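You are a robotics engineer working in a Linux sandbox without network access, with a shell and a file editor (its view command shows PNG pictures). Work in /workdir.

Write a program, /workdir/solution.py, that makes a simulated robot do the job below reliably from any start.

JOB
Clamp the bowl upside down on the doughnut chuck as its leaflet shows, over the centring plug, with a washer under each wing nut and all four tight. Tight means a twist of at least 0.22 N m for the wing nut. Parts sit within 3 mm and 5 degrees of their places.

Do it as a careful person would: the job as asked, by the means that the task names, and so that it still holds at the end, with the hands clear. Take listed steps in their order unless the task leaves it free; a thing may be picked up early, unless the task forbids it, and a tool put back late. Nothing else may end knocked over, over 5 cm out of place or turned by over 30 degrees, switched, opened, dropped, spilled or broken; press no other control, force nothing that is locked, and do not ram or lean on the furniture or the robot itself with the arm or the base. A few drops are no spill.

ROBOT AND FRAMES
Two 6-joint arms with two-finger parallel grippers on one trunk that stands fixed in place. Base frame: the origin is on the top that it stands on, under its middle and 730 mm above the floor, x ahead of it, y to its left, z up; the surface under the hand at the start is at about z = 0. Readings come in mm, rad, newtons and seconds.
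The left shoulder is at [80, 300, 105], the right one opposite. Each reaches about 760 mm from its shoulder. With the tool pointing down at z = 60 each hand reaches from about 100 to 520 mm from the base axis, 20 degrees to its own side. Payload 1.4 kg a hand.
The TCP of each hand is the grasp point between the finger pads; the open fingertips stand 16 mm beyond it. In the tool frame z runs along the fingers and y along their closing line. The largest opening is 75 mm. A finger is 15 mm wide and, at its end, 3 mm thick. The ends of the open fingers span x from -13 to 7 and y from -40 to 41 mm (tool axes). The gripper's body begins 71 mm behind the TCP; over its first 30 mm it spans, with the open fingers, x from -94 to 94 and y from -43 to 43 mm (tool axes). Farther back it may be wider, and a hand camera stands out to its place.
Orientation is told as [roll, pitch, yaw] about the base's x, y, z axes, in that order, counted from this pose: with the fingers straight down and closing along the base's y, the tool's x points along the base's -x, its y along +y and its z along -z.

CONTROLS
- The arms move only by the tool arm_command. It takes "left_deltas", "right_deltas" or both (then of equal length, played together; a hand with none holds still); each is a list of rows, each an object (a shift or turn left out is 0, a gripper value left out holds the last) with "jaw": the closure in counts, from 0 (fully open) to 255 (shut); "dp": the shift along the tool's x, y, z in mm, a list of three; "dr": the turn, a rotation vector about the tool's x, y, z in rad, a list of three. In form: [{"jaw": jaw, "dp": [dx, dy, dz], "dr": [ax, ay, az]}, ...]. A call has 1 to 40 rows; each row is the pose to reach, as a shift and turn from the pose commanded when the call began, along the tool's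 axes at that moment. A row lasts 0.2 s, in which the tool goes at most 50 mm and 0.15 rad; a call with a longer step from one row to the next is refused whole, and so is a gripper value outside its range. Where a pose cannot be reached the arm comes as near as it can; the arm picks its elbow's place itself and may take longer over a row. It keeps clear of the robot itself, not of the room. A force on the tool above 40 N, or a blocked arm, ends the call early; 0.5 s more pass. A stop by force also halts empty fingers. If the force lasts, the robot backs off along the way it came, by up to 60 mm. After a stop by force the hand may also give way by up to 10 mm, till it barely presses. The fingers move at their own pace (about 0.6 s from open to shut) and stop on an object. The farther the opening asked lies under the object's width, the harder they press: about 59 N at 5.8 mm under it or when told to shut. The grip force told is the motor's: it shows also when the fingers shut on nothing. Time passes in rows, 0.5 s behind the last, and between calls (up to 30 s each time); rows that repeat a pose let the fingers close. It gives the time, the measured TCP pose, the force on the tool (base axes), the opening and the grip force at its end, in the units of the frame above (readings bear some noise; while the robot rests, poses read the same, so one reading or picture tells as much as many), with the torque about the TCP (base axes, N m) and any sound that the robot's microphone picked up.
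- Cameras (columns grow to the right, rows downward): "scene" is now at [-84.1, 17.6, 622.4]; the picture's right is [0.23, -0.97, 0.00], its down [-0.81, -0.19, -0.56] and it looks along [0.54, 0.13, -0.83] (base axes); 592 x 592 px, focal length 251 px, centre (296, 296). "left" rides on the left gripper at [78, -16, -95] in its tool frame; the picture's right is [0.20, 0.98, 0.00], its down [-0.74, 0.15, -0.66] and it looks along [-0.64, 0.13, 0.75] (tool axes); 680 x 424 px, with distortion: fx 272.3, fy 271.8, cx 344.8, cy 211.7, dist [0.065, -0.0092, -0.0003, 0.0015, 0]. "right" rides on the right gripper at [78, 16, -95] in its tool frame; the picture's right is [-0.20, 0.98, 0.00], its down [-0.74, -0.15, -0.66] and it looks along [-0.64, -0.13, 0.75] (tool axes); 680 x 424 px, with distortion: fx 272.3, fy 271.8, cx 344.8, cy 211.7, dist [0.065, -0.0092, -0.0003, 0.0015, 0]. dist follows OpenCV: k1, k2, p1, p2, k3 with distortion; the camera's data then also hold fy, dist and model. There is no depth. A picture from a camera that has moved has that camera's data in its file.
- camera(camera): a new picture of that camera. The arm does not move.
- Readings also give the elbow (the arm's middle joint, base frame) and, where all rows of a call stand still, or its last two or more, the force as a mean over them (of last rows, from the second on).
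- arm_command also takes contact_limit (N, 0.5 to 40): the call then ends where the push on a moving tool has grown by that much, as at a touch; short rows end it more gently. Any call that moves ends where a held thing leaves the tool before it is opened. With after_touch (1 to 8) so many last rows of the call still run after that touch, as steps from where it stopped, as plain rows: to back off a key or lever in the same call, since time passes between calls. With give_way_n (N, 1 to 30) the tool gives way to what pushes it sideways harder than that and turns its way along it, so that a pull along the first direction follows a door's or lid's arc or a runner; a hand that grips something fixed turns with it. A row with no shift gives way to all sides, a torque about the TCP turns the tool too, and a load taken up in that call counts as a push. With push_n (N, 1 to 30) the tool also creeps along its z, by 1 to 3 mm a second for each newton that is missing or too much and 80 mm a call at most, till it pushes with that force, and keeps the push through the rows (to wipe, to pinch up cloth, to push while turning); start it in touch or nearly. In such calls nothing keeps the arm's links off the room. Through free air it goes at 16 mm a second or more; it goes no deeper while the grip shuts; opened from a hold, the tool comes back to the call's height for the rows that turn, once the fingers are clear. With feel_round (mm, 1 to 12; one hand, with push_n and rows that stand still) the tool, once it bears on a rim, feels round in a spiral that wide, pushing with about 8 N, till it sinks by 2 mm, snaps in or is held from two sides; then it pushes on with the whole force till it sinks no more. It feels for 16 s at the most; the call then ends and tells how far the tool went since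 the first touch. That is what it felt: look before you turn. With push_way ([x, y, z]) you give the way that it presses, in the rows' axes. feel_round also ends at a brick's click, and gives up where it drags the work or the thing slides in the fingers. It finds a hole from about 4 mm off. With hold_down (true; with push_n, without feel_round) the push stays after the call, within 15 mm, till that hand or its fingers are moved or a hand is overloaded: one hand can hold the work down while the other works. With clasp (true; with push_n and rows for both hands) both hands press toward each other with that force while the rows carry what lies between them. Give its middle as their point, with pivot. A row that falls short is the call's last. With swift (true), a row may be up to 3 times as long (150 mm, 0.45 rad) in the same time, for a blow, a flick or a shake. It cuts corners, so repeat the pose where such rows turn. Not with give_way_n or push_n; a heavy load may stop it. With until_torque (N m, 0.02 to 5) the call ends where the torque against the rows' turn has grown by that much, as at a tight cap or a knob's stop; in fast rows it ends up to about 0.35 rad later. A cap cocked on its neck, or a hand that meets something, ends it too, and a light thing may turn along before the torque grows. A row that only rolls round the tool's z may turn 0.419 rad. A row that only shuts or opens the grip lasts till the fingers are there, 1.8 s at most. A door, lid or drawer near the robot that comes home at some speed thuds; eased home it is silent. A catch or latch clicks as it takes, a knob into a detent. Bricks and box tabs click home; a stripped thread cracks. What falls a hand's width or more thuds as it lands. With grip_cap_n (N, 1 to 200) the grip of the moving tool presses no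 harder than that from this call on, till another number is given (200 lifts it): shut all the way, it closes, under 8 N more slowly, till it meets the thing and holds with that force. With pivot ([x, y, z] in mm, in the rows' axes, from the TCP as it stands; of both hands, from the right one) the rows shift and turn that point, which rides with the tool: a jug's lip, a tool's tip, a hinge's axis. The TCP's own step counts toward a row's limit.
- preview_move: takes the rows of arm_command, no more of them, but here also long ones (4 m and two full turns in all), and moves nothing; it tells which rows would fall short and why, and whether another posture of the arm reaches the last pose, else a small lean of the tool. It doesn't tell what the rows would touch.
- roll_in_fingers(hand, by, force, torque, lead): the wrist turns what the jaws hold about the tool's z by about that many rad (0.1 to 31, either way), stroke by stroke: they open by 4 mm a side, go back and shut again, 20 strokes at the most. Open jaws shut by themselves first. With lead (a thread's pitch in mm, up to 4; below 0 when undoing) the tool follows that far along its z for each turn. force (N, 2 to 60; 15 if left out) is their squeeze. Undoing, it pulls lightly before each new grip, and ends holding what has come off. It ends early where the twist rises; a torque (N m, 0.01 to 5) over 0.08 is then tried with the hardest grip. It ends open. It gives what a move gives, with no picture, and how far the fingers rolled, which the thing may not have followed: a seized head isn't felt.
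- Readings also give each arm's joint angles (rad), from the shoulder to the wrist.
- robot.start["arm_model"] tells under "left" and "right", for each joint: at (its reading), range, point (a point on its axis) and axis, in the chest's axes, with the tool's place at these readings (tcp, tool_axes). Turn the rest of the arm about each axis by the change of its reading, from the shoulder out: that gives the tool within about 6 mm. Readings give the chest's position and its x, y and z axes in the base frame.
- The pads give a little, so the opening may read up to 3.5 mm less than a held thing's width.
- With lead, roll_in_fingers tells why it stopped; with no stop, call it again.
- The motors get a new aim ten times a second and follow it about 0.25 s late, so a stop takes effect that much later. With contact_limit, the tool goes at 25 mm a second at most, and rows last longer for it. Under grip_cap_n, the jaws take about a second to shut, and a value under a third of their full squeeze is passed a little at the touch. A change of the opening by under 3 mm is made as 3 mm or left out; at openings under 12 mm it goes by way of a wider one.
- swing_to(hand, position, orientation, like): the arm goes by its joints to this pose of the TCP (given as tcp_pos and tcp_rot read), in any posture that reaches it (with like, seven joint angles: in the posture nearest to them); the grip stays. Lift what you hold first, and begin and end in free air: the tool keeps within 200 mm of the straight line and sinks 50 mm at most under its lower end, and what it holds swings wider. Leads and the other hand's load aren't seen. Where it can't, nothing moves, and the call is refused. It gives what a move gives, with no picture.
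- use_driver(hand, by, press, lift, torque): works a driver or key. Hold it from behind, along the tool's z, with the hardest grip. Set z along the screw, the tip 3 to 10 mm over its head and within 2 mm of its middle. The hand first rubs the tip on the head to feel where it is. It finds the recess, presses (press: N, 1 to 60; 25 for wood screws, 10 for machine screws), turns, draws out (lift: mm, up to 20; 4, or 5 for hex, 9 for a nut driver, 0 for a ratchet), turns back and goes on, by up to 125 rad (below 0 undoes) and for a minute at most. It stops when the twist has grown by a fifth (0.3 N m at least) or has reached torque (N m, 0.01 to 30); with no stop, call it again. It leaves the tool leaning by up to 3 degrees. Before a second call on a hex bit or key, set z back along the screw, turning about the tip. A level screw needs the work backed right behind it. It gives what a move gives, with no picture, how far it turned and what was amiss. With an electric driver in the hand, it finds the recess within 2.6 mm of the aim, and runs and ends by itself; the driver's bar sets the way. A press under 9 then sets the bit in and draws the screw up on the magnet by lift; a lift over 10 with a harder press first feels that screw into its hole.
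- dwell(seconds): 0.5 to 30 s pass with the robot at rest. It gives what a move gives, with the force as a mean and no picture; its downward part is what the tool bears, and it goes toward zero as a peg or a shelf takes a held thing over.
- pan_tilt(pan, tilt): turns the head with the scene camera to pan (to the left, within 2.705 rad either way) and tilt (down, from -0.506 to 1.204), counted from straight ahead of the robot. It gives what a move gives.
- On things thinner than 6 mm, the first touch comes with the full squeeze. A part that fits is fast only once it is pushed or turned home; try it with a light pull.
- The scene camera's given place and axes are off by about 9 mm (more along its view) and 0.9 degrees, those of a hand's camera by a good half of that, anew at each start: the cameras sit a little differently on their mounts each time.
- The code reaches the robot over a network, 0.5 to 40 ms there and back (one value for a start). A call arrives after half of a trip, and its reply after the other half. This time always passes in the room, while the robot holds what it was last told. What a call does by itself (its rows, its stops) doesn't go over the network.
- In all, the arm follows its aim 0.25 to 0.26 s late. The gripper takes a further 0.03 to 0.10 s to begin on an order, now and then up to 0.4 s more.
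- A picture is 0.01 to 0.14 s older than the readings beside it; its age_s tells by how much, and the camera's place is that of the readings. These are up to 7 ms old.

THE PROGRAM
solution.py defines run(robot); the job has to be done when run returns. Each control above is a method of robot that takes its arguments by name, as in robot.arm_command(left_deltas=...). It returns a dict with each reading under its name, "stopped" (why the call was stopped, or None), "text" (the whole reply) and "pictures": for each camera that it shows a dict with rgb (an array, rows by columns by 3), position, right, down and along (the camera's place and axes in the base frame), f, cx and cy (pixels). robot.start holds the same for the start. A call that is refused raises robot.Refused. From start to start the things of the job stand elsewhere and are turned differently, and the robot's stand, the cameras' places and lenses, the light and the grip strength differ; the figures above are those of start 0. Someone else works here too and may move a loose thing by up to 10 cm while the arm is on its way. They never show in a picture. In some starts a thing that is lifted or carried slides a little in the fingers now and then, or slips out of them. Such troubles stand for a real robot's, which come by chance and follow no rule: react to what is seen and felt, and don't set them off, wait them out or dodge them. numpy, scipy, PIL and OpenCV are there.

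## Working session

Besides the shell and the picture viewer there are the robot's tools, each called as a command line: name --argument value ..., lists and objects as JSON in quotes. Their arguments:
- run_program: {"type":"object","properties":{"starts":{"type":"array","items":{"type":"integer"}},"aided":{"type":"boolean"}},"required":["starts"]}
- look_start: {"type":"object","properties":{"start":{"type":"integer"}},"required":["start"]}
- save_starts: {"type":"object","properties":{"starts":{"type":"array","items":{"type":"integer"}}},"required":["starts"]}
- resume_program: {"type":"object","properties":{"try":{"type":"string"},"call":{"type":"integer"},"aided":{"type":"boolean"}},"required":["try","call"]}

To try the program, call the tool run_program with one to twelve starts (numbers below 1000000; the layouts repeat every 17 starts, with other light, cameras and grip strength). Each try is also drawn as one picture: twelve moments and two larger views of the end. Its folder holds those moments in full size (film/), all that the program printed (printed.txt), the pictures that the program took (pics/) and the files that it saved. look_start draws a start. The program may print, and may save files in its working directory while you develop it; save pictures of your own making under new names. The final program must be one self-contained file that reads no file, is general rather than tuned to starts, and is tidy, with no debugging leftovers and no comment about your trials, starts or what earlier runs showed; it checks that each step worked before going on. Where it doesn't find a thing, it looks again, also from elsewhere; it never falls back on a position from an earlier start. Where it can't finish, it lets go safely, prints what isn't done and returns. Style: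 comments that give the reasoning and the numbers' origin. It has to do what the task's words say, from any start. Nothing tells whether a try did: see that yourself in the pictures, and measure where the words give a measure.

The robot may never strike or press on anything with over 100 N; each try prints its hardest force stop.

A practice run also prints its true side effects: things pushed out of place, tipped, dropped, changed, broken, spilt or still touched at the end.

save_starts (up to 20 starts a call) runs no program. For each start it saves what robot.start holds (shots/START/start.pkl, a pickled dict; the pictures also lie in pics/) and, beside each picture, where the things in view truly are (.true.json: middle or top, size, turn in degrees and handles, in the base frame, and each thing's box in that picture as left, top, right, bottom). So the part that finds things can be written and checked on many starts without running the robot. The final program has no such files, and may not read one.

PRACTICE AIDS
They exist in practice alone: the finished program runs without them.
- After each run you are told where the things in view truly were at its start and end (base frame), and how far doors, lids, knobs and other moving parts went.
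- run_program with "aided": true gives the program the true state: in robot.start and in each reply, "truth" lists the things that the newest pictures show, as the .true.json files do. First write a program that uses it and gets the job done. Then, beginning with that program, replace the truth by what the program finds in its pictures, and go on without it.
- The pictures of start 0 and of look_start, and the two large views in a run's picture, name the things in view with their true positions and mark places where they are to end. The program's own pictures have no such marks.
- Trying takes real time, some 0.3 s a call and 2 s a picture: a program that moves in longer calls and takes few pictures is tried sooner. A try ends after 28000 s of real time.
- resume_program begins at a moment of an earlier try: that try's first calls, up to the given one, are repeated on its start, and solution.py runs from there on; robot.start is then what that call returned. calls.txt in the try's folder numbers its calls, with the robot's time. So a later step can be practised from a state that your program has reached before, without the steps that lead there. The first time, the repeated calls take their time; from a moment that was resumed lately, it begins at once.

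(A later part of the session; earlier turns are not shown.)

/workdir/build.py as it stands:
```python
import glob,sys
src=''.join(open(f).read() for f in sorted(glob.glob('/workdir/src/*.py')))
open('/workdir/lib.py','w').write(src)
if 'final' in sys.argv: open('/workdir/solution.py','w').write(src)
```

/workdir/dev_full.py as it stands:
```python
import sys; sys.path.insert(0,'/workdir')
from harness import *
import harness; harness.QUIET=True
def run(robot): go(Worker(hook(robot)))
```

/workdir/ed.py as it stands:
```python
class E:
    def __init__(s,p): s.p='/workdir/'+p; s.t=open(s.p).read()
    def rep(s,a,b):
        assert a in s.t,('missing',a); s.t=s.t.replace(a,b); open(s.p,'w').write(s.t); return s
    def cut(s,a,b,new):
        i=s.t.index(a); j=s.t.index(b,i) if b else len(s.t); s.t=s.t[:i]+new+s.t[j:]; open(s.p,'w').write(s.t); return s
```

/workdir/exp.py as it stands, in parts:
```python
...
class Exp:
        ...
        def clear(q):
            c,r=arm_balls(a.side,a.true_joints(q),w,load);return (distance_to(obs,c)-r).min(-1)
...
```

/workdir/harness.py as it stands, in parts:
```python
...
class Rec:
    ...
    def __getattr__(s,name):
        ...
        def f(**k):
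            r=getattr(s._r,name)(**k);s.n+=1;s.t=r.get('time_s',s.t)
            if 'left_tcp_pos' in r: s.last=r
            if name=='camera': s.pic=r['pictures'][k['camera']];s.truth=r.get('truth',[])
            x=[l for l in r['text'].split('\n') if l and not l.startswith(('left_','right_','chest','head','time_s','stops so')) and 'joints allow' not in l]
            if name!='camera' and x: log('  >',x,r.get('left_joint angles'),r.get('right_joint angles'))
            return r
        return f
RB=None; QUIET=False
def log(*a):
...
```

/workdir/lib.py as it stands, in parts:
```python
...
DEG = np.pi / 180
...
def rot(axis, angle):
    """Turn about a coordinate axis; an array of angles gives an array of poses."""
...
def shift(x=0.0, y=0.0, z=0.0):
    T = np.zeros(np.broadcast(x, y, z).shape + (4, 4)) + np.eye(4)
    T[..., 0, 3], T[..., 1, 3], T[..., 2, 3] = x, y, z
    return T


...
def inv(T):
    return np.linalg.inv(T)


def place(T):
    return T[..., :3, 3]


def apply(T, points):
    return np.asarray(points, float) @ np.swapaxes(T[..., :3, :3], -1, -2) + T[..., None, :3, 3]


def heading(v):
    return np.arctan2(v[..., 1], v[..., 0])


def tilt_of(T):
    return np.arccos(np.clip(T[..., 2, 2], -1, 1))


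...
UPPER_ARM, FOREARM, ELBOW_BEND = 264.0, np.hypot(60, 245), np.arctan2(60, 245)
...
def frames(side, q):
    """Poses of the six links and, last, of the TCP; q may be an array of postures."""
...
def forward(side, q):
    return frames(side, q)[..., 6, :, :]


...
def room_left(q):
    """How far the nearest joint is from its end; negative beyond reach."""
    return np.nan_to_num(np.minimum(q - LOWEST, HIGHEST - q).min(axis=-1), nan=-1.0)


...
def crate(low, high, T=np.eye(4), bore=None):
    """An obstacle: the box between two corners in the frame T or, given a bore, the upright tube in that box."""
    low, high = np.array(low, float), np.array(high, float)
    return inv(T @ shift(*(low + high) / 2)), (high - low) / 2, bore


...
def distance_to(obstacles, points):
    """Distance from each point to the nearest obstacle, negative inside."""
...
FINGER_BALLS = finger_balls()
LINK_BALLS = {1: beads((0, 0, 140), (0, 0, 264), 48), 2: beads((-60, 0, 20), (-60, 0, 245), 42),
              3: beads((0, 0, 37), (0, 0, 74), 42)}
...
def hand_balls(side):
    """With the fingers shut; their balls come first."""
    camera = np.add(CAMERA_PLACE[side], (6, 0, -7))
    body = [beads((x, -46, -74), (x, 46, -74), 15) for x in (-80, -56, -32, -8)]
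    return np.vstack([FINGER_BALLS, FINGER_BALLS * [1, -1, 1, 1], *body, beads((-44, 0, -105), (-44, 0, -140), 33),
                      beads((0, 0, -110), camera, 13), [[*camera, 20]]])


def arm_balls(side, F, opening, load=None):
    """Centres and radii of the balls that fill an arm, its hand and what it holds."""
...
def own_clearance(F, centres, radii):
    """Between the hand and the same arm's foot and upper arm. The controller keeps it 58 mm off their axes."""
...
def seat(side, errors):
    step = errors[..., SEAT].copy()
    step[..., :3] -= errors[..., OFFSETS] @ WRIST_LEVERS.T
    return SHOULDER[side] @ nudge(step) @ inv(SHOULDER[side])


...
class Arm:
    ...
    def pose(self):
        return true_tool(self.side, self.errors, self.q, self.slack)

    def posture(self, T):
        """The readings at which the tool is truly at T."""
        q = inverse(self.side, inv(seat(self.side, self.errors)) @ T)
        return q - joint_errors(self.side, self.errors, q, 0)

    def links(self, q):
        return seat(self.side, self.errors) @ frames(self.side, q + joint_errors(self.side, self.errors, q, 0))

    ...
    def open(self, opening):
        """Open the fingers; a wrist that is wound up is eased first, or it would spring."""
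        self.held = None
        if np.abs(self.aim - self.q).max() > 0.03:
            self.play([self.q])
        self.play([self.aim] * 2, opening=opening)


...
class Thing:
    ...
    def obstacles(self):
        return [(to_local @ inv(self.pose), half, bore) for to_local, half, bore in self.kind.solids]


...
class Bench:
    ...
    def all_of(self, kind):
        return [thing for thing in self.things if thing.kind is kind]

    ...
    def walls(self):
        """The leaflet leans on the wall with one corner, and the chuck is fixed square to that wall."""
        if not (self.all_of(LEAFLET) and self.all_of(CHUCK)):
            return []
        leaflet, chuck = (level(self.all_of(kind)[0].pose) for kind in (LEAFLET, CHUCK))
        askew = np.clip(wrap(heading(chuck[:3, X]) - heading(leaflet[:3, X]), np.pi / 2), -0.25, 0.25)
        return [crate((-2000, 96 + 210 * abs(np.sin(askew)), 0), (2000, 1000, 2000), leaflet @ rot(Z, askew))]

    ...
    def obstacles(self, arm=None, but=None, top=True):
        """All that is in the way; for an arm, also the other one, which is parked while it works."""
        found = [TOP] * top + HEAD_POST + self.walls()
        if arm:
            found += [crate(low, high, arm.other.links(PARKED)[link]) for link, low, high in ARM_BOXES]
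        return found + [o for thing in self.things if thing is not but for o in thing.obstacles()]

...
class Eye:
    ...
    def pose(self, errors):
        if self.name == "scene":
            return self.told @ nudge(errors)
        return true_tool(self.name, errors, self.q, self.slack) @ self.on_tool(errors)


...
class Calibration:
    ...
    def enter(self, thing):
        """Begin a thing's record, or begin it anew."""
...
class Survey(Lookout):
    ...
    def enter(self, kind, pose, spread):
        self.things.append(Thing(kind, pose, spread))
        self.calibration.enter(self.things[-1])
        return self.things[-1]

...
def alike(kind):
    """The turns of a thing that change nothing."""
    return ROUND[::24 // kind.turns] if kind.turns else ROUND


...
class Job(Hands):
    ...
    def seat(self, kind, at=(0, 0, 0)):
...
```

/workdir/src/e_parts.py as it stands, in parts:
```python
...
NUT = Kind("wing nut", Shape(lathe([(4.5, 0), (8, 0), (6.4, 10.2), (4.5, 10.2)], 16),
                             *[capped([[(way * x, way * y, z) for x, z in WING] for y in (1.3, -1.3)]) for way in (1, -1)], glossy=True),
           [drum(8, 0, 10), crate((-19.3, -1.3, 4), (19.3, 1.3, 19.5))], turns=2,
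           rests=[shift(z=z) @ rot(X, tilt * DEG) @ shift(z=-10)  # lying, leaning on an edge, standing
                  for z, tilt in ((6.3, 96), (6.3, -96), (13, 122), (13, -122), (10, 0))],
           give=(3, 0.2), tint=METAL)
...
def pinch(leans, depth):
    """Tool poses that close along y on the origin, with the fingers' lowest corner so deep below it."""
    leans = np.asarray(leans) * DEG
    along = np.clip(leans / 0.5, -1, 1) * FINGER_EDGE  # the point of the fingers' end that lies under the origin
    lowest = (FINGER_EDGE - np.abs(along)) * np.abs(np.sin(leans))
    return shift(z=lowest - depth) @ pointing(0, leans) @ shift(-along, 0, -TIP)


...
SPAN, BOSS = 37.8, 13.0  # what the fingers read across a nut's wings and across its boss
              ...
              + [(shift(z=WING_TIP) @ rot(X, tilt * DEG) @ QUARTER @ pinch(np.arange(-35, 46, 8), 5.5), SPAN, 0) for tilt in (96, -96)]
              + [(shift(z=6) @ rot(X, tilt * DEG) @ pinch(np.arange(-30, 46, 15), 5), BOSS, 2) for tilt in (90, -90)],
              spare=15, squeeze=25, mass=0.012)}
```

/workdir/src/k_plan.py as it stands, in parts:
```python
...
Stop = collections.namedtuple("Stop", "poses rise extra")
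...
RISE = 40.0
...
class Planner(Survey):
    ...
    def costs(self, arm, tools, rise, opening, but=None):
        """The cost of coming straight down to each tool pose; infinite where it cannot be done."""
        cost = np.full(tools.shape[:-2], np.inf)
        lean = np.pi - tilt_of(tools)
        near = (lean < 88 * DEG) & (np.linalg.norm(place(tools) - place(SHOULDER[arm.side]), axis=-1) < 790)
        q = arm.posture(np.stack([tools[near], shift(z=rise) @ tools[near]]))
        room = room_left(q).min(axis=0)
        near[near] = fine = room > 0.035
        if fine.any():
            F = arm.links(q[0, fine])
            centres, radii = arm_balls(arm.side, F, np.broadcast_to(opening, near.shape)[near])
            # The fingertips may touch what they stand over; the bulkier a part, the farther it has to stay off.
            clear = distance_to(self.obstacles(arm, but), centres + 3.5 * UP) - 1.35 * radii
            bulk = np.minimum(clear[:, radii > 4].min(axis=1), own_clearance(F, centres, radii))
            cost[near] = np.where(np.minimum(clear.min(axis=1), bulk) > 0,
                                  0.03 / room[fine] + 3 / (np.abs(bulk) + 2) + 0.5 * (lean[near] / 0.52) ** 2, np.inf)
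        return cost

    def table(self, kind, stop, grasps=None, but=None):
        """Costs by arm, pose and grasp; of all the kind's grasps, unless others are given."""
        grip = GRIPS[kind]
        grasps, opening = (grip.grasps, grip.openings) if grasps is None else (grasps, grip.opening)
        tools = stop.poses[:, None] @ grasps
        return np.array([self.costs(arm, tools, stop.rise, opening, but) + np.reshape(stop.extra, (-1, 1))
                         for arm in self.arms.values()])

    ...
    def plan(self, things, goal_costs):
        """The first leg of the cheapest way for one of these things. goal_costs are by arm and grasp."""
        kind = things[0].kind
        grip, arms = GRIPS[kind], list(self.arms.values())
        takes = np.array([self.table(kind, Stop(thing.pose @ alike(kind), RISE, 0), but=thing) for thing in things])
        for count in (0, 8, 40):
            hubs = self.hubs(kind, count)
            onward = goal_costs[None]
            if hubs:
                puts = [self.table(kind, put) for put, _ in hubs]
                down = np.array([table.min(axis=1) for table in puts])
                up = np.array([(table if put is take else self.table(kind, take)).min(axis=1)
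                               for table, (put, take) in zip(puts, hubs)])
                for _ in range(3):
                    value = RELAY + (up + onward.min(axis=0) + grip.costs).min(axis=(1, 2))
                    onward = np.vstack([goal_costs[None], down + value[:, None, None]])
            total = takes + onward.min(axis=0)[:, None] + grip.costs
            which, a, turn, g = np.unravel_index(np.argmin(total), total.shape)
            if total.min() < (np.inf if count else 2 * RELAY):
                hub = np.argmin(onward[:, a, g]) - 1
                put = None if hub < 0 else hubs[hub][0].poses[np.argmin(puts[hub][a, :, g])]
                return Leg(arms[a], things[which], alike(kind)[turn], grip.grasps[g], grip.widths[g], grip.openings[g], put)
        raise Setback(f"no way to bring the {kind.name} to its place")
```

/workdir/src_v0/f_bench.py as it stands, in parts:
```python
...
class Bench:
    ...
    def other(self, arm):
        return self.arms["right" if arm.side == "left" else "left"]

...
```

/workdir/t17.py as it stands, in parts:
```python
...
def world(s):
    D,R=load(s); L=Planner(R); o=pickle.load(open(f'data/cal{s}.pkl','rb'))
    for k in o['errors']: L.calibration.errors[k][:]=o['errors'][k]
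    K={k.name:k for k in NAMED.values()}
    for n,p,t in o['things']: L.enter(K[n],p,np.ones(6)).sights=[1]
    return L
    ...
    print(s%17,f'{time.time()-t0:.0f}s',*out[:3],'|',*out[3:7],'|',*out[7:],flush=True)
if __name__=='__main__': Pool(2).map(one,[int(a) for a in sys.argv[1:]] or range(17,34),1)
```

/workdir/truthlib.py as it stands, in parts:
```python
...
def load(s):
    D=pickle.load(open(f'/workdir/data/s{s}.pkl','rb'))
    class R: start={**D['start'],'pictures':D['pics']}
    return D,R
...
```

run_program --starts '[22]' --aided true

```text
start 22: the program ran to its end; ended at 9 s after 203 calls; force stops 0; side effects: none; picture: runs/037_start22/film.png
truly, at the start (base frame, mm): centring plug middle [0.0, -549.0, 13.0], turned 157.0 degrees; turned bowl middle [241.0, -631.0, 28.0], turned -84.0 degrees; plywood clamp ring middle [374.0, -143.0, 6.0], turned 162.0 degrees; steel washer middle [91.0, 154.0, 19.0], turned -90.0 degrees; steel washer middle [91.0, 98.0, 19.0], turned -90.0 degrees; steel washer middle [91.0, 42.0, 19.0], turned -90.0 degrees; steel washer middle [91.0, -14.0, 19.0], turned -90.0 degrees; wing nut middle [122.0, 220.0, 6.0], turned 45.0 degrees; wing nut middle [70.0, -81.0, 6.0], turned -41.0 degrees; wing nut middle [160.0, -87.0, 6.0], turned 170.0 degrees; wing nut middle [148.0, -214.0, 6.0], turned -180.0 degrees; ring rest middle [305.0, 100.0, 8.0], turned -90.0 degrees; chuck leaflet middle [470.0, -564.0, 133.0], turned -92.0 degrees; long peg board middle [115.0, 70.0, 11.0], turned -90.0 degrees
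truly, at the end (base frame, mm): centring plug middle [0.0, -549.0, 13.0], turned 157.0 degrees; turned bowl middle [241.0, -631.0, 28.0], turned -84.0 degrees; plywood clamp ring middle [374.0, -143.0, 6.0], turned 162.0 degrees; steel washer middle [91.0, 154.0, 19.0], turned -90.0 degrees; steel washer middle [91.0, 98.0, 19.0], turned -90.0 degrees; steel washer middle [91.0, 42.0, 19.0], turned -90.0 degrees; steel washer middle [91.0, -14.0, 19.0], turned -90.0 degrees; wing nut middle [122.0, 220.0, 6.0], turned 45.0 degrees; wing nut middle [70.0, -81.0, 6.0], turned -41.0 degrees; wing nut middle [160.0, -87.0, 6.0], turned 170.0 degrees; wing nut middle [148.0, -214.0, 6.0], turned -180.0 degrees; ring rest middle [305.0, 100.0, 8.0], turned -90.0 degrees
```

```bash
cd /workdir; cat > t27.py <<'EOF'
from lib import *
import pickle,re
D=pickle.load(open('data/self2.pkl','rb'))
tab={}
for o,z,yaw,lean,way,t in D:
    m=re.search(r"\(row (\d+): ([^;]*);",t); R=place(forward('right',way))[:,0]-60
    F=frames('right',way); c,r=arm_balls('right',F,o); own=own_clearance(F,c,r)
    mine=R[8:][own[8:]>0].min() if (own[8:]>0).any() else 0
    if m: k=int(m[1])-1; s=f"{R[k]:.0f}{'b' if 'body' in m[2] else 'j'}" if k>8 else 'x'
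    else: s=f'<{R[-1]:.0f}'
    tab.setdefault((o,z,lean),{})[yaw]=f'{s}/{mine:.0f}'
print(' '*14,*[f'{y:>8}' for y in range(-120,121,15)])
for k,v in sorted(tab.items()): print(f'{str(k):14}',*[f'{v.get(y,""):>8}' for y in range(-120,121,15)])
EOF
python3 t27.py
```

```text
                   -120     -105      -90      -75      -60      -45      -30      -15        0       15       30       45       60       75       90      105      120
(13, 8, -30)   128b/140           84b/116            <56/84           72b/112          104b/132          108b/140          104b/124           76b/116          136b/140
(13, 8, -15)   120b/148          100b/132           76b/104           84b/124          132b/156          132b/156           96b/120           92b/132          128b/148
(13, 8, 0)     120b/156          108b/136           96b/120          108b/140            160b/0          152b/176           92b/120          100b/136          124b/156
(13, 115, -30) <116/144          <104/108          <120/120                                                                <120/120          <104/108          <116/144
(13, 115, -15) <108/124           <92/100            <80/88            76b/92           76b/140           76b/136            <80/88           <92/100          <108/124
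(13, 115, 0)   <108/108            <84/92            76b/92            76b/88           84b/152           76b/136            76b/92            <84/92          <108/108
(52, 8, -45)   120b/140 104b/120   92b/96   76b/92   64b/92   <56/92  56b/100  68b/108  72b/116  76b/120  80b/124  88b/124  96b/120  96b/116  92b/112 104b/120 124b/140
(52, 8, -30)   128b/140 112b/132  96b/116   76b/96   68b/92   60b/96  72b/112  88b/124 104b/132 108b/140 108b/140 112b/132 104b/124  88b/112  92b/116 116b/132 136b/140
(52, 8, -15)   136b/148 112b/136 104b/132 100b/120  84b/104  64b/100  84b/124 108b/144 132b/156 136b/160 132b/156 120b/140  96b/120  96b/120 100b/132 116b/136 140b/148
(52, 8, 0)     128b/156 116b/140 112b/136 108b/132 100b/120  88b/108 108b/140 136b/168   160b/0   160b/0 152b/176 124b/152 100b/120 104b/132 104b/136 112b/140 128b/156
(52, 8, 15)             116b/144 112b/136 112b/140 112b/136 104b/128 112b/140   160b/0      x/0      x/0   172b/0 116b/148 108b/136 108b/140 112b/136 120b/144         
(52, 115, -45) 128b/156 <116/132 <128/128                                                                                                    <128/128 <116/132 128b/156
(52, 115, -30) 120b/144 <108/120 <104/108 <108/108 <120/120                                                                <120/120 <108/108 <104/108 <108/120 120b/144
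(52, 115, -15) 108b/132 <100/116  92b/108  92b/108  92b/108  92b/104  84b/100  76b/120  72b/140  76b/144  84b/136  92b/112  92b/108  88b/108  <92/108 <100/116 108b/132
(52, 115, 0)   <108/120 100b/116  96b/112  96b/108  92b/108  88b/104   80b/96  72b/124  84b/152  88b/156  80b/136  88b/104  92b/108  92b/108  92b/112  96b/116 <108/120
(52, 115, 15)           <124/124 <104/112  96b/112  92b/108  88b/100   80b/92  72b/140 108b/172 104b/172  80b/148  88b/100  96b/108  96b/112 <104/112 <124/124         
```

```bash
cd /workdir; cat > t27.py <<'EOF'
from lib import *
import pickle,re
from scipy.optimize import minimize
D=[('right',o,w,t) for o,z,y,l,w,t in pickle.load(open('data/self2.pkl','rb'))]+[(s,75,w,t) for s,w,t in pickle.load(open('data/self.pkl','rb'))]
B=[];G=[]
nl=sum(map(len,LINK_BALLS.values())); nf=2*len(FINGER_BALLS); nh=len(hand_balls('left'))
hb=hand_balls('left'); grp=np.where(np.arange(nh)<nf,np.where(hb[:,2]>-20,0,1),np.where(hb[:,3]==15,2,np.where(hb[:,3]==33,3,np.where(hb[:,3]==13,4,5))))
def feats(side,q,o):
    F=frames(side,q); c,r=arm_balls(side,F,o); c,r=c[nl:],r[nl:]; out=[]
    for link,low,high in ((0,-105,-50),(0,-50,0),(1,0,0),(1,60,150),(1,150,UPPER_ARM)):
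        l=apply(inv(F[link]),c); l[:,2]-=np.clip(l[:,2],low,high); d=np.linalg.norm(l,axis=1)-r
        out.append([d[grp==g].min() for g in range(6)])
    return out
for side,o,way,t in D:
    m=re.search(r"\(row (\d+): ([^;]*);",t)
    if m and 'body' in m[2] and int(m[1])>10: k=int(m[1])-1; B.append(feats(side,way[k-2] if o<75 else way[k-1],o))
    elif not m: G.append(feats(side,way[-1],o))
B=np.array(B);G=np.array(G);print(B.shape,G.shape)
def cl(p,A): return (A-p[:5,None]-np.r_[0,p[5:]]).reshape(len(A),-1).min(1)
def loss(p): c=cl(p,B); return np.sum(np.where(c>0,4,1)*np.abs(c))+np.sum(np.maximum(-cl(p,G),0))
best=min((minimize(loss,np.r_[np.full(5,45.),np.zeros(5)]+np.random.default_rng(i).normal(0,4,10),method='Powell') for i in range(12)),key=lambda r:r.fun)
p=best.x;print(p.round(1),best.fun); print(np.percentile(cl(p,B),[0,5,25,50,75,95,100]).round(1),np.percentile(cl(p,G),[0,5,25]).round(1))
w=(B-p[:5,None]-np.r_[0,p[5:]]).reshape(len(B),-1).argmin(1); print(np.bincount(w,minlength=30).reshape(5,6))
for R in (58,48,45,42): print(R,np.percentile(B.reshape(len(B),-1).min(1)-R,[0,5,25,50,75,95,100]).round(1))
EOF
python3 t27.py
```

```text
(361, 5, 6) (56, 5, 6)
[21.9 66.5 54.1 45.1 43.8  1.4 -9.3  4.   4.  -7.4] 3343.425016347606
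[-17.7 -13.6  -7.7  -3.7  -0.2   6.8  43.6] [-16.5 -15.2  -9.1]
[[ 0  0  0  0  0  0]
 [16 42 12  2 40  0]
 [36 55 21  5 51  0]
 [ 0  0  0  0 81  0]
 [ 0  0  0  0  0  0]]
58 [-33.1 -26.8 -16.9 -10.5  -6.1  -1.1  42. ]
48 [-23.1 -16.8  -6.9  -0.5   3.9   8.9  52. ]
45 [-20.1 -13.8  -3.9   2.5   6.9  11.9  55. ]
42 [-17.1 -10.8  -0.9   5.5   9.9  14.9  58. ]
```

```bash
cd /workdir; cat > why.py <<'EOF'
from t17 import *
def why(L,arm,tool,rise,opening,but=None):
    q=arm.posture(np.stack([tool,shift(z=rise)@tool])); room=room_left(q)
    if np.isnan(q).any(): return '.'
    if room.min()<=.035: k=room.argmin(); return str(np.minimum(q[k]-LOWEST,HIGHEST-q[k]).argmin())
    F=arm.links(q[0]); c,r=arm_balls(arm.side,F,opening)
    groups={'T':[TOP],'H':HEAD_POST,'W':L.walls(),'A':[crate(low, high, arm.other.links(PARKED)[link]) for link, low, high in ARM_BOXES]}
    for t in L.things:
        if t is not but: groups.setdefault({'ring rest':'s','peg board':'d'}.get(t.kind.name,t.kind.name[0] if t.kind is not NUT else 'n'),[]).extend(t.obstacles())
    d={k:(distance_to(o,c+3.5*UP)-1.35*r).min() for k,o in groups.items() if o}; d['o']=own_clearance(F,c,r)
    k=min(d,key=d.get); return '#' if d[k]>0 else k
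def assembled(s):
    L=world(s); C=L.all_of(CHUCK)[0].pose
    L.things=[t for t in L.things if t.kind not in (PLUG,BOWL,RING,WASHER)]
    for k,z in ((PLUG,48),(BOWL,48),(RING,80)): L.enter(k,C@shift(z=z),np.ones(6))
    return L,C
if __name__=='__main__':
    L,C=assembled(int(sys.argv[1]))
    for S in STUDS:
        P=shift(*apply(C,[S])[0,:2],100); print(place(P))
        if len(sys.argv)>2 and STUDS.index(S) not in eval(sys.argv[2]): continue
        for i,lean in enumerate(LEANS):
            print(f'{lean:5.1f}',*[''.join(why(L,a,P@rot(Z,y*DEG-np.pi/2)@FROM_ABOVE[i],32,46) for y in np.arange(-180,180,7.5)) for a in L.arms.values()])
EOF
python3 why.py 22 '[1]'; python3 why.py 17 '[0,1,2,3]'
```

```text
[ 261.57 -328.85  100.  ]
[ 148.43 -328.69  100.  ]
-27.5 ................................................ 333333333333333333333333333333333333333333333333
-20.0 ................................................ 333333333333333333333333333333333333333333333333
-12.5 ................................................ 333333333333333333333333333333333333333333333555
 -5.0 ................................................ 533333333333333333333333333333333333333333355555
  2.5 ................................................ 553333333333333333333333333333333333333333555555
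 10.0 ................................................ 555333333333333333333333333333333333333335555555
 17.5 ................................................ 5555333333333333333#ooooooo333333333333555555555
 25.0 ................................................ 555553333333333333##ooooooo333333333335555555555
 32.5 ................................................ 5555553333333333333#oooooo3333333333555555555555
 40.0 ................................................ 555555553333333333333ooo333333333335555555555555
 47.5 ................................................ 555555555333333333333333333333333555555555555555
 55.0 .........##AAAAAAA.............................. 555555555553333333333355333333555555555555555555
 62.5 .......####AAAAAAAA............................. 555555555555555333333555555555555555555555555555
 70.0 ......#####AAAAAAAAA............................ 555555555555555555555555555555555555555555555555
 77.5 .....######AAAAAAAAAA........................... 555555555555555555555555555555555555555555555555
 85.0 .....######AAAAAAAAAHA.......................... 555555555555555555555555555555555555555555555555
[ 148.27 -441.83  100.  ]
[ 261.41 -441.99  100.  ]
[578.24 110.81 100.  ]
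-27.5 5555...................................555555555 ................................................
-20.0 555......................................5555555 ................................................
-12.5 ................................................ ................................................
 -5.0 ................................................ ................................................
  2.5 ................................................ ................................................
 10.0 ................................................ ................................................
 17.5 ................................................ ................................................
 25.0 ................................................ ................................................
 32.5 ................................................ ................................................
 40.0 .................##########..................... ................................................
 47.5 ...............#############2................... ................................................
 55.0 ..............###############2.................. .............................2..................
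 62.5 .............2################.................. .........................#########..............
 70.0 .............##################................. ........................###########.............
 77.5 .............l#################................. .......................############c............
 85.0 ............lll#######nn#######................. ......................##nn########ccc...........
[578.59  -2.33 100.  ]
-27.5 .........................................5555555 .5555555........................................
-20.0 ................................................ ................................................
-12.5 ................................................ ................................................
 -5.0 ................................................ ................................................
  2.5 ................................................ ................................................
 10.0 ................................................ ................................................
 17.5 ................................................ ................................................
 25.0 ................................................ ................................................
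 32.5 ................................................ ................................................
 40.0 ................................................ ................................................
 47.5 .................#######........................ ........................#########...............
 55.0 ...............###########...................... ......................2###########2.............
 62.5 ..............#############..................... .....................###############............
 70.0 .............r##############.................... .....................###############............
 77.5 ............cc###############................... ....................#################...........
 85.0 ...........cccc##############................... ...................###################..........
[691.72  -1.98 100.  ]
-27.5 ................................................ ................................................
-20.0 ................................................ ................................................
-12.5 ................................................ ................................................
 -5.0 ................................................ ................................................
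  2.5 ................................................ ................................................
 10.0 ................................................ ................................................
 17.5 ................................................ ................................................
 25.0 ................................................ ................................................
 32.5 ................................................ ................................................
 40.0 ................................................ ................................................
 47.5 ................................................ ................................................
 55.0 ................................................ ................................................
 62.5 ................................................ ................................................
 70.0 ..................brrrrr........................ ........................rrr#####................
 77.5 ................bbbbbrrrcc...................... .......................rrccc#####...............
 85.0 ...............cccccccccccc..................... ......................ccccccc#####..............
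[691.38 111.16 100.  ]
-27.5 ................................................ ................................................
-20.0 ................................................ ................................................
-12.5 ................................................ ................................................
 -5.0 ................................................ ................................................
  2.5 ................................................ ................................................
 10.0 ................................................ ................................................
 17.5 ................................................ ................................................
 25.0 ................................................ ................................................
 32.5 ................................................ ................................................
 40.0 ................................................ ................................................
 47.5 ................................................ ................................................
 55.0 ................................................ ................................................
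 62.5 ..................####rrrr2..................... ................................................
 70.0 .................#####rrrrrr.................... ................................................
 77.5 ...............2#####cccrrrbb................... ................................................
 85.0 ...............l####cccccccccc.................. ..........................cccccc................
```

```bash
cd /workdir; cat > t28.py <<'EOF'
from why import *
L=world(int(sys.argv[1])); g=GRIPS[NUT]; n0=len(LEANS)
for t in L.all_of(NUT):
    if min(np.linalg.norm(place(t.pose)[:2]-place(T)[:2]) for T in SHOULDER.values())>150: continue
    print(place(t.pose),tilt_of(t.pose)/DEG,heading(t.pose[:3,0])/DEG)
    for turn in alike(NUT):
        print(*[''.join(why(L,a,t.pose@turn@G,40,o,t) for G,o in zip(g.grasps,g.openings)) for a in L.arms.values()])
print(''.join('a' if i<n0 else 'B' if w==BOSS else 't' for i,w in enumerate(g.widths)))
EOF
python3 t28.py 25
```

```text
[148.44 297.27   6.42] 95.09818769510696 -24.00830381310343
555555555555333353333333333ooooooooo55555333ooooo5 TTTTT3333333........................AA............
33TTTTTTTTooooooooooooo555555533333333335555533333 555555555555555.555...............................
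[170.09 345.52   6.94] 95.80212964091845 -115.79572031614418
555555555553333333333333333oooooooooo5333333oo5555 ............................................5.....
3TTTTTTTTToooooooooooo5555555533333333dooooo333333 ..................................................
aaaaaaaaaaaaaaaattttttttttttttttttttttBBBBBBBBBBBB
```

```bash
cd /workdir; cat > e1.py <<'EOF'
from ed import E
E('src/k_plan.py').cut('''            bulk = np.minimum(clear''','''        return cost''','''            bulk = clear[:, radii > 4].min(axis=1)
            # The controller often lets the hand come up to 20 mm nearer to its own arm, but that is a last resort.
            own = own_clearance(F, centres, radii)
            cost[near] = np.where((clear.min(axis=1) > 0) & (own > -20), 0.03 / room[fine] + 3 / (np.abs(bulk) + 2)
                                  + 0.3 * np.maximum(4 - own, 0) + 0.5 * (lean[near] / 0.52) ** 2, np.inf)
''')
E('why.py').rep("d['o']=own_clearance(F,c,r)","d['o']=own_clearance(F,c,r)+20")
E('harness.py').rep("            r=getattr(s._r,name)(**k);s.n+=1","            if s.n>LIMIT: raise SystemError('too many calls')\n            r=getattr(s._r,name)(**k);s.n+=1").rep('RB=None; QUIET=False','RB=None; QUIET=False; LIMIT=2200')
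EOF
python3 e1.py; python3 build.py;  export OMP_NUM_THREADS=1 OPENBLAS_NUM_THREADS=1; python3 t28.py 25; python3 why.py 22 '[1]' | head -14;  python3 t17.py 22 25; cp dev_full.py solution.py
```

```text
[148.44 297.27   6.42] 95.09818769510696 -24.00830381310343
555555555555333353333333333woooooooo55555333ooooo5 TTTTT3333333........................AA............
33TTTTTTTTTTooooooooooo555555533333333335555533333 555555555555555.555...............................
[170.09 345.52   6.94] 95.80212964091845 -115.79572031614418
555555555553333333333333333wd###ooooo5333333oo5555 ............................................5.....
3TTTTTTTTTTooooooooooo5555555533333333d###oo333333 ..................................................
aaaaaaaaaaaaaaaattttttttttttttttttttttBBBBBBBBBBBB
[ 261.57 -328.85  100.  ]
[ 148.43 -328.69  100.  ]
-27.5 ................................................ 333333333333333333333333333333333333333333333333
-20.0 ................................................ 333333333333333333333333333333333333333333333333
-12.5 ................................................ 333333333333333333333333333333333333333333333555
 -5.0 ................................................ 533333333333333333333333333333333333333333355555
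  2.5 ................................................ 553333333333333333333333333333333333333333555555
 10.0 ................................................ 555333333333333333333333333333333333333335555555
 17.5 ................................................ 5555333333333333333##ooooo#333333333333555555555
 25.0 ................................................ 555553333333333333###ooooo#333333333335555555555
 32.5 ................................................ 5555553333333333333##ooooo3333333333555555555555
 40.0 ................................................ 555555553333333333333ooo333333333335555555555555
 47.5 ................................................ 555555555333333333333333333333333555555555555555
 55.0 .........##AAAAAAA.............................. 555555555553333333333355333333555555555555555555
5 23s R10>10 R10>10 R2>2 | R5>5 R3>2 R5>5 R20>20 | [180]l37>35t24,R2>2 [15]FAIL [180]l45>35t16,R2>2 [180]r34>45t16,R2>2
8 34s R10>10 R18>18 L24>25 | L20>20 L12>12 L32>33 R40>40 | [150]L26>70 [180]L33>63 [180]l3>3t96,R34>63 [150]FAIL
```

```bash
cd /workdir; cat > e1.py <<'EOF'
from ed import E
E('src/k_plan.py').rep('''        takes = np.array([self.table(kind, Stop(thing.pose @ alike(kind), RISE, 0), but=thing) for thing in things])
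''','''        # Pads that close on the flat ends of a lying nut's boss turn it square, so they may come askew.
        skews = (0, 20, -20) if kind is NUT else (0,)
        turns = np.concatenate([alike(kind) @ shift(z=6) @ rot(Y, skew * DEG) @ shift(z=-6) for skew in skews])
        takes = np.array([self.table(kind, Stop(thing.pose @ turns, RISE, 0), but=thing) for thing in things])
        takes[:, :, len(alike(kind)):] += np.where(grip.widths == BOSS, 1, np.inf)
''').rep('alike(kind)[turn], grip','turns[turn], grip')
E('src/e_parts.py').rep('pinch(np.arange(-30, 46, 15), 5), BOSS','pinch((-35, -25, -10, 10, 30, 45), 5), BOSS')
EOF
python3 e1.py; python3 build.py;  export OMP_NUM_THREADS=1 OPENBLAS_NUM_THREADS=1; python3 t17.py 21 25
```

```text
4 18s R10>10 R10>10 R10>10 | R10>10 R3>3 R2>3 R5>5 | [180]l45>35t16,R2>2 [180]r45>35t16,R2>2 [180]l24>46t24,R2>2 [150]r25>26t96,r45>35t16,R10>10
8 33s R10>10 R18>18 L24>25 | L20>20 L12>12 L32>33 R40>40 | [150]L26>70 [180]L33>63 [180]l27>26t96,R34>63 [150]FAIL
```

```bash
cd /workdir; cat > t28.py <<'EOF'
from why import *
L=world(int(sys.argv[1])); a=L.arms['left']
t=min(L.all_of(NUT),key=lambda t:np.linalg.norm(place(t.pose)[:2]-(60,300))); P=apply(t.pose,[(0,0,6)])[0]; print(P,heading(t.pose[:3,0])/DEG, place(seat('left',a.errors)@SHOULDER['left']))
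L.things=[u for u in L.things if u.kind is not NUT or u is t]
ys=np.arange(-90,91,15); print('   ',*[f'{y:5d}' for y in ys])
for lean in (-35,-25,-10,5):
    row=[]
    for y in ys:
        T=shift(*P)@rot(Z,y*DEG)@pinch([lean],5)[0]; q=a.posture(T); F=a.links(q); c,r=arm_balls('left',F,28)
        row.append(f'{why(L,a,T,40,28,t)}{own_clearance(F,c,r):4.0f}')
    print(f'{lean:3d}',*row)
T=shift(*P)@rot(Z,-.7)@pinch([-35],5)[0]; print(place(forward('left',a.posture(T))),place(T))
EOF
python3 t28.py 25
```

```text
[146.01 291.81   5.89] -24.00830381310343 [ 68.27 303.64 102.97]
      -90   -75   -60   -45   -30   -15     0    15    30    45    60    75    90
-35 o -24 o -31 o -36 o -39 o -38 o -35 w -28 w -21 w -13 w  -5 w   1 w -14 o -28
-25 o -26 o -27 o -38 o -48 o -52 o -49 o -40 o -28 d -16 #  -5 # -14 o -28 o -41
-10 o -43 o -31 o -31 o -49 o -67 o -69 o -51 o -33 # -15 # -20 o -33 o -45 o -52
  5 o -55 o -48 o -37 o -38 o -56 o -67 o -50 o -34 o -26 o -39 o -50 o -55 o -55
[147.11 286.93  16.8 ] [150.03 288.43  17.11]
```

run_program --starts '[20,28,30,26]' --aided true

```text
start 20: the program ran to its end; ended at 1228 s after 741 calls; force stops 0; side effects: none; picture: runs/038_start20/film.png
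truly, at the start (base frame, mm): centring plug middle [198.0, -36.0, 13.0], turned -139.0 degrees; turned bowl middle [306.0, -425.0, 28.0], turned -10.0 degrees; plywood clamp ring middle [603.0, 261.0, 17.0], turned -151.0 degrees; steel washer middle [314.0, 321.0, 19.0], turned -95.0 degrees; steel washer middle [310.0, 265.0, 19.0], turned -95.0 degrees; steel washer middle [305.0, 210.0, 19.0], turned -95.0 degrees; steel washer middle [300.0, 154.0, 19.0], turned -95.0 degrees; wing nut middle [217.0, 177.0, 6.0], turned 155.0 degrees; wing nut middle [503.0, 81.0, 6.0], turned -175.0 degrees; wing nut middle [356.0, 335.0, 14.0], turned 65.0 degrees; wing nut middle [394.0, 245.0, 10.0], turned -97.0 degrees; long peg board middle [331.0, 235.0, 11.0], turned -95.0 degrees; chuck leaflet middle [608.0, -266.0, 133.0], turned -91.0 degrees; ring rest middle [584.0, 328.0, 8.0], turned -121.0 degrees; turned spindle middle [413.0, -700.0, 21.0], turned -90.0 degrees; acorn finial middle [267.0, -686.0, 13.0], turned -90.0 degrees
truly, at the end (base frame, mm): turned bowl middle [356.0, -136.0, 76.0], turned 51.0 degrees; plywood clamp ring middle [355.0, -134.0, 86.0], turned 180.0 degrees; steel washer middle [411.0, -78.0, 94.0], turned -150.0 degrees; steel washer middle [411.0, -191.0, 96.0], turned -135.0 degrees; steel washer middle [298.0, -79.0, 91.0], turned -90.0 degrees; steel washer middle [298.0, -191.0, 93.0], turned -120.0 degrees; wing nut middle [177.0, 76.0, 6.0], turned -151.0 degrees; wing nut middle [298.0, -78.0, 105.0], turned -19.0 degrees; wing nut middle [354.0, 333.0, 14.0], turned 65.0 degrees; wing nut middle [293.0, 31.0, 6.0], turned 18.0 degrees; long peg board middle [330.0, 234.0, 11.0], turned -95.0 degrees
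18 SETBACK the left arm has not arrived
101 lose plug [199.2  -35.42  12.49]
101 lose plug [199.2  -35.42  12.49]
101 SETBACK the plug is not where it was
125 seated plug [-0.13 -0.   47.28] tilt 0.2 (array([ 1.32,  0.48, -1.56]), 0)
145 seated bowl [-0.26 -0.31 47.97] tilt 0.1 (array([ 1.77,  0.29, -0.48]), 0)
181 seated ring [ 0.69  0.36 79.69] tilt 0.5 (array([ 1.11,  1.26, -0.81]), 1)
208 seated washer [55.56 56.66 90.7 ] tilt 0.6 (array([ 1.8 ,  0.09, -0.84]), 1)
245 seated washer [-56.15  56.25  90.57] tilt 1.2 (array([2.1 , 0.34, 0.13]), 2)
273 seated washer [-56.02 -57.22  92.31] tilt 0.8 (array([ 1.48,  0.48, -0.08]), 1)
417 SETBACK the washer does not go on
443 seated washer [ 56.9  -57.43  91.31] tilt 0.6 (array([ 1.62,  0.4 , -1.22]), 0)
476 lose wing nut [302.31 -77.34 111.8 ]
476 SETBACK the wing nut has not stayed on its stud
620 SETBACK the left arm stopped short (stopped in row 4 (left hand): the arm was blocked (forearm on 
633 SETBACK the left arm stopped short (out of reach)
651 SETBACK the left arm stopped short (out of reach)
669 SETBACK the left arm stopped short (out of reach)
687 SETBACK the left arm stopped short (out of reach)
705 SETBACK the left arm stopped short (out of reach)
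723 SETBACK the left arm stopped short (out of reach)
741 SETBACK the left arm stopped short (out of reach)
741 SETBACK the left arm stopped short (out of reach)
741 FAILED 11 fitting wing nut 2 Traceback (most recent call last):
  File "/workdir/harness.py", line 98, in go
    try: j.persist(*step)
         ~~~~~~~~~^^^^^^^
  File "/workdir/lib.py", line 2104, in persist
    raise Setback(reason)
lib.Setback: the left arm stopped short (out of reach)

start 28: the program ran to its end; ended at 1329 s after 662 calls; force stops 0; side effects: none; picture: runs/038_start28/film.png
truly, at the start (base frame, mm): centring plug middle [109.0, -577.0, 13.0], turned 112.0 degrees; turned bowl middle [365.0, -604.0, 28.0], turned -82.0 degrees; plywood clamp ring middle [481.0, 235.0, 18.0], turned 156.0 degrees; steel washer middle [98.0, 162.0, 19.0], turned -58.0 degrees; steel washer middle [128.0, 115.0, 19.0], turned -58.0 degrees; steel washer middle [158.0, 68.0, 19.0], turned -58.0 degrees; steel washer middle [188.0, 20.0, 19.0], turned -58.0 degrees; wing nut middle [159.0, -138.0, 6.0], turned -45.0 degrees; wing nut middle [217.0, -179.0, 6.0], turned -70.0 degrees; wing nut middle [218.0, -94.0, 6.0], turned 118.0 degrees; wing nut middle [443.0, -107.0, 6.0], turned -161.0 degrees; ring rest middle [468.0, 129.0, 8.0], turned -96.0 degrees; chuck leaflet middle [584.0, -510.0, 133.0], turned -90.0 degrees; long peg board middle [163.0, 104.0, 11.0], turned -58.0 degrees
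truly, at the end (base frame, mm): turned bowl middle [306.0, -385.0, 76.0], turned -67.0 degrees; plywood clamp ring middle [306.0, -385.0, 86.0], turned 0.0 degrees; steel washer middle [362.0, -329.0, 93.0], turned -151.0 degrees; steel washer middle [249.0, -328.0, 93.0], turned 150.0 degrees; wing nut middle [159.0, -138.0, 6.0], turned -45.0 degrees; wing nut middle [217.0, -179.0, 6.0], turned -70.0 degrees; wing nut middle [248.0, -442.0, 105.0], turned -137.0 degrees; wing nut middle [248.0, -328.0, 105.0], turned -147.0 degrees; long peg board middle [163.0, 104.0, 11.0], turned -58.0 degrees; ring rest middle [468.0, 129.0, 8.0], turned -96.0 degrees
146 seated plug [ 0.32 -0.03 47.71] tilt 0.2 (array([ 0.13,  0.26, -1.13]), 0)
168 seated bowl [-0.69 -0.89 48.15] tilt 0.1 (array([-0.21, -0.72, -0.2 ]), 0)
316 SETBACK the ring does not go on
345 seated ring [ 0.01 -0.51 79.26] tilt 0.7 (array([ 0.54,  0.05, -1.24]), 1)
371 seated washer [56.56 57.51 90.7 ] tilt 1.3 (array([-0.36, -0.37,  0.19]), 2)
392 seated washer [-56.65  57.16  91.84] tilt 1.5 (array([ 0.1 , -0.7 , -0.55]), 2)
425 seated washer [-56.96 -57.62  92.04] tilt 0.0 (array([ 0.81, -0.12, -0.44]), 1)
445 seated washer [ 56.69 -57.14  91.76] tilt 0.3 (array([ 0.35, -0.48, -0.84]), 1)
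636 SETBACK the right arm stopped short (out of reach)
640 SETBACK the right arm stopped short (out of reach)
644 SETBACK the right arm stopped short (out of reach)
650 SETBACK the right arm stopped short (out of reach)
653 SETBACK the right arm stopped short (out of reach)
656 SETBACK the right arm stopped short (out of reach)
659 SETBACK the right arm stopped short (out of reach)
662 SETBACK the right arm stopped short (out of reach)
662 SETBACK the right arm stopped short (out of reach)
662 FAILED 12 fitting wing nut 3 Traceback (most recent call last):
  File "/workdir/harness.py", line 98, in go
    try: j.persist(*step)
         ~~~~~~~~~^^^^^^^
  File "/workdir/lib.py", line 2104, in persist
    raise Setback(reason)
lib.Setback: the right arm stopped short (out of reach)

start 30: the program ran to its end; ended at 716 s after 423 calls; force stops 0; side effects: none; picture: runs/038_start30/film.png
truly, at the start (base frame, mm): centring plug middle [391.0, -522.0, 13.0], turned -48.0 degrees; turned bowl middle [740.0, -466.0, 28.0], turned 37.0 degrees; plywood clamp ring middle [399.0, 88.0, 6.0], turned -56.0 degrees; steel washer middle [47.0, -152.0, 19.0], turned -21.0 degrees; steel washer middle [99.0, -172.0, 19.0], turned -21.0 degrees; steel washer middle [152.0, -192.0, 19.0], turned -21.0 degrees; steel washer middle [204.0, -212.0, 19.0], turned -21.0 degrees; wing nut middle [309.0, -45.0, 6.0], turned -10.0 degrees; wing nut middle [178.0, 22.0, 6.0], turned 162.0 degrees; wing nut middle [462.0, -105.0, 6.0], turned -178.0 degrees; wing nut middle [289.0, -112.0, 6.0], turned 39.0 degrees; ring rest middle [238.0, 201.0, 8.0], turned -60.0 degrees; long peg board middle [134.0, -159.0, 11.0], turned -21.0 degrees; chuck leaflet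 middle [773.0, -160.0, 133.0], turned -45.0 degrees
truly, at the end (base frame, mm): turned bowl middle [489.0, -269.0, 76.0], turned 36.0 degrees; plywood clamp ring middle [488.0, -268.0, 86.0], turned -135.0 degrees; steel washer middle [47.0, -152.0, 19.0], turned -21.0 degrees; steel washer middle [99.0, -172.0, 19.0], turned -21.0 degrees; wing nut middle [309.0, -45.0, 6.0], turned -10.0 degrees; wing nut middle [178.0, 22.0, 6.0], turned 162.0 degrees; wing nut middle [289.0, -112.0, 6.0], turned 39.0 degrees; long peg board middle [134.0, -159.0, 11.0], turned -21.0 degrees; ring rest middle [238.0, 201.0, 8.0], turned -60.0 degrees
27 SETBACK the right arm stopped short (out of reach)
56 SETBACK the left arm has not arrived
103 seated plug [ 0.21 -0.47 47.31] tilt 0.1 (array([ 1.31, -1.44, -1.58]), 0)
109 SETBACK the right arm has not arrived
139 seated bowl [ 1.03 -1.   47.81] tilt 0.2 (array([ 1.19, -0.1 , -0.6 ]), 0)
153 SETBACK the ring lies badly in the fingers
185 seated ring [ 0.09  0.41 79.94] tilt 1.4 (array([ 0.44,  0.14, -0.5 ]), 1)
218 seated washer [56.75 56.35 91.31] tilt 0.6 (array([ 1.29, -1.16, -0.16]), 1)
237 seated washer [-56.48  56.86  90.49] tilt 0.6 (array([ 0.68, -0.65, -0.06]), 2)
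266 SETBACK the fingers closed to 0 mm on the washer
296 SETBACK the fingers closed to 0 mm on the washer
300 SETBACK the right arm stopped short (out of reach)
327 SETBACK the fingers closed to 0 mm on the washer
332 SETBACK the right arm has not arrived
362 SETBACK the fingers closed to 0 mm on the washer
392 SETBACK the fingers closed to 0 mm on the washer
423 SETBACK the fingers closed to 0 mm on the washer
423 SETBACK the fingers closed to 0 mm on the washer
423 FAILED 8 fitting washer 3 Traceback (most recent call last):
  File "/workdir/harness.py", line 98, in go
    try: j.persist(*step)
         ~~~~~~~~~^^^^^^^
  File "/workdir/lib.py", line 2104, in persist
    raise Setback(reason)
lib.Setback: the fingers closed to 0 mm on the washer

start 26: the program ran to its end; ended at 1084 s after 489 calls; force stops 0; side effects: none; picture: runs/038_start26/film.png
truly, at the start (base frame, mm): centring plug middle [196.0, -159.0, 13.0], turned -64.0 degrees; turned bowl middle [384.0, -306.0, 28.0], turned -95.0 degrees; plywood clamp ring middle [515.0, 316.0, 21.0], turned -172.0 degrees; steel washer middle [293.0, 296.0, 19.0], turned -107.0 degrees; steel washer middle [276.0, 242.0, 19.0], turned -107.0 degrees; steel washer middle [260.0, 189.0, 19.0], turned -107.0 degrees; steel washer middle [244.0, 135.0, 19.0], turned -107.0 degrees; wing nut middle [172.0, 207.0, 6.0], turned 5.0 degrees; wing nut middle [556.0, 133.0, 6.0], turned 102.0 degrees; wing nut middle [320.0, -11.0, 6.0], turned 27.0 degrees; ring rest middle [480.0, 271.0, 8.0], turned -116.0 degrees; long peg board middle [291.0, 209.0, 11.0], turned -107.0 degrees; chuck leaflet middle [611.0, -212.0, 133.0], turned -95.0 degrees; turned spindle middle [413.0, -700.0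, 21.0], turned -90.0 degrees; acorn finial middle [267.0, -686.0, 13.0], turned -90.0 degrees
truly, at the end (base frame, mm): turned bowl middle [356.0, -135.0, 76.0], turned -49.0 degrees; plywood clamp ring middle [356.0, -134.0, 86.0], turned 90.0 degrees; steel washer middle [412.0, -79.0, 93.0], turned 75.0 degrees; steel washer middle [412.0, -191.0, 94.0], turned -165.0 degrees; steel washer middle [299.0, -191.0, 93.0], turned 75.0 degrees; wing nut middle [298.0, -78.0, 106.0], turned 120.0 degrees; wing nut middle [298.0, -192.0, 105.0], turned -100.0 degrees; wing nut middle [556.0, 133.0, 6.0], turned 102.0 degrees; wing nut middle [125.0, 97.0, 6.0], turned -165.0 degrees; long peg board middle [291.0, 209.0, 11.0], turned -106.0 degrees; ring rest middle [480.0, 271.0, 8.0], turned -116.0 degrees
102 seated plug [ 0.36 -0.46 47.47] tilt 0.2 (array([ 0.53,  0.1 , -1.52]), 0)
126 seated bowl [-0.11 -1.05 48.23] tilt 0.1 (array([ 0.05,  0.63, -0.29]), 0)
154 seated ring [ 0.82  0.04 79.8 ] tilt 1.8 (array([ 0.75,  0.62, -0.75]), 2)
180 seated washer [56.01 56.15 90.95] tilt 1.2 (array([-0.17, -0.13,  0.37]), 2)
207 seated washer [-56.6   56.31  90.43] tilt 0.6 (array([-0.46, -0.8 , -0.98]), 2)
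228 seated washer [-55.98 -57.55  92.63] tilt 0.6 (array([ 0.27, -0.38, -0.91]), 1)
256 seated washer [ 55.84 -56.93  91.94] tilt 0.5 (array([-0.24, -0.53, -0.72]), 0)
452 SETBACK the left arm stopped short (out of reach)
465 SETBACK the left arm has not arrived
469 SETBACK the left arm stopped short (out of reach)
473 SETBACK the left arm stopped short (out of reach)
477 SETBACK the left arm stopped short (out of reach)
481 SETBACK the left arm stopped short (out of reach)
485 SETBACK the left arm stopped short (out of reach)
489 SETBACK the left arm stopped short (out of reach)
489 SETBACK the left arm stopped short (out of reach)
489 FAILED 12 fitting wing nut 3 Traceback (most recent call last):
  File "/workdir/harness.py", line 98, in go
    try: j.persist(*step)
         ~~~~~~~~~^^^^^^^
  File "/workdir/lib.py", line 2104, in persist
    raise Setback(reason)
lib.Setback: the left arm stopped short (out of reach)
```

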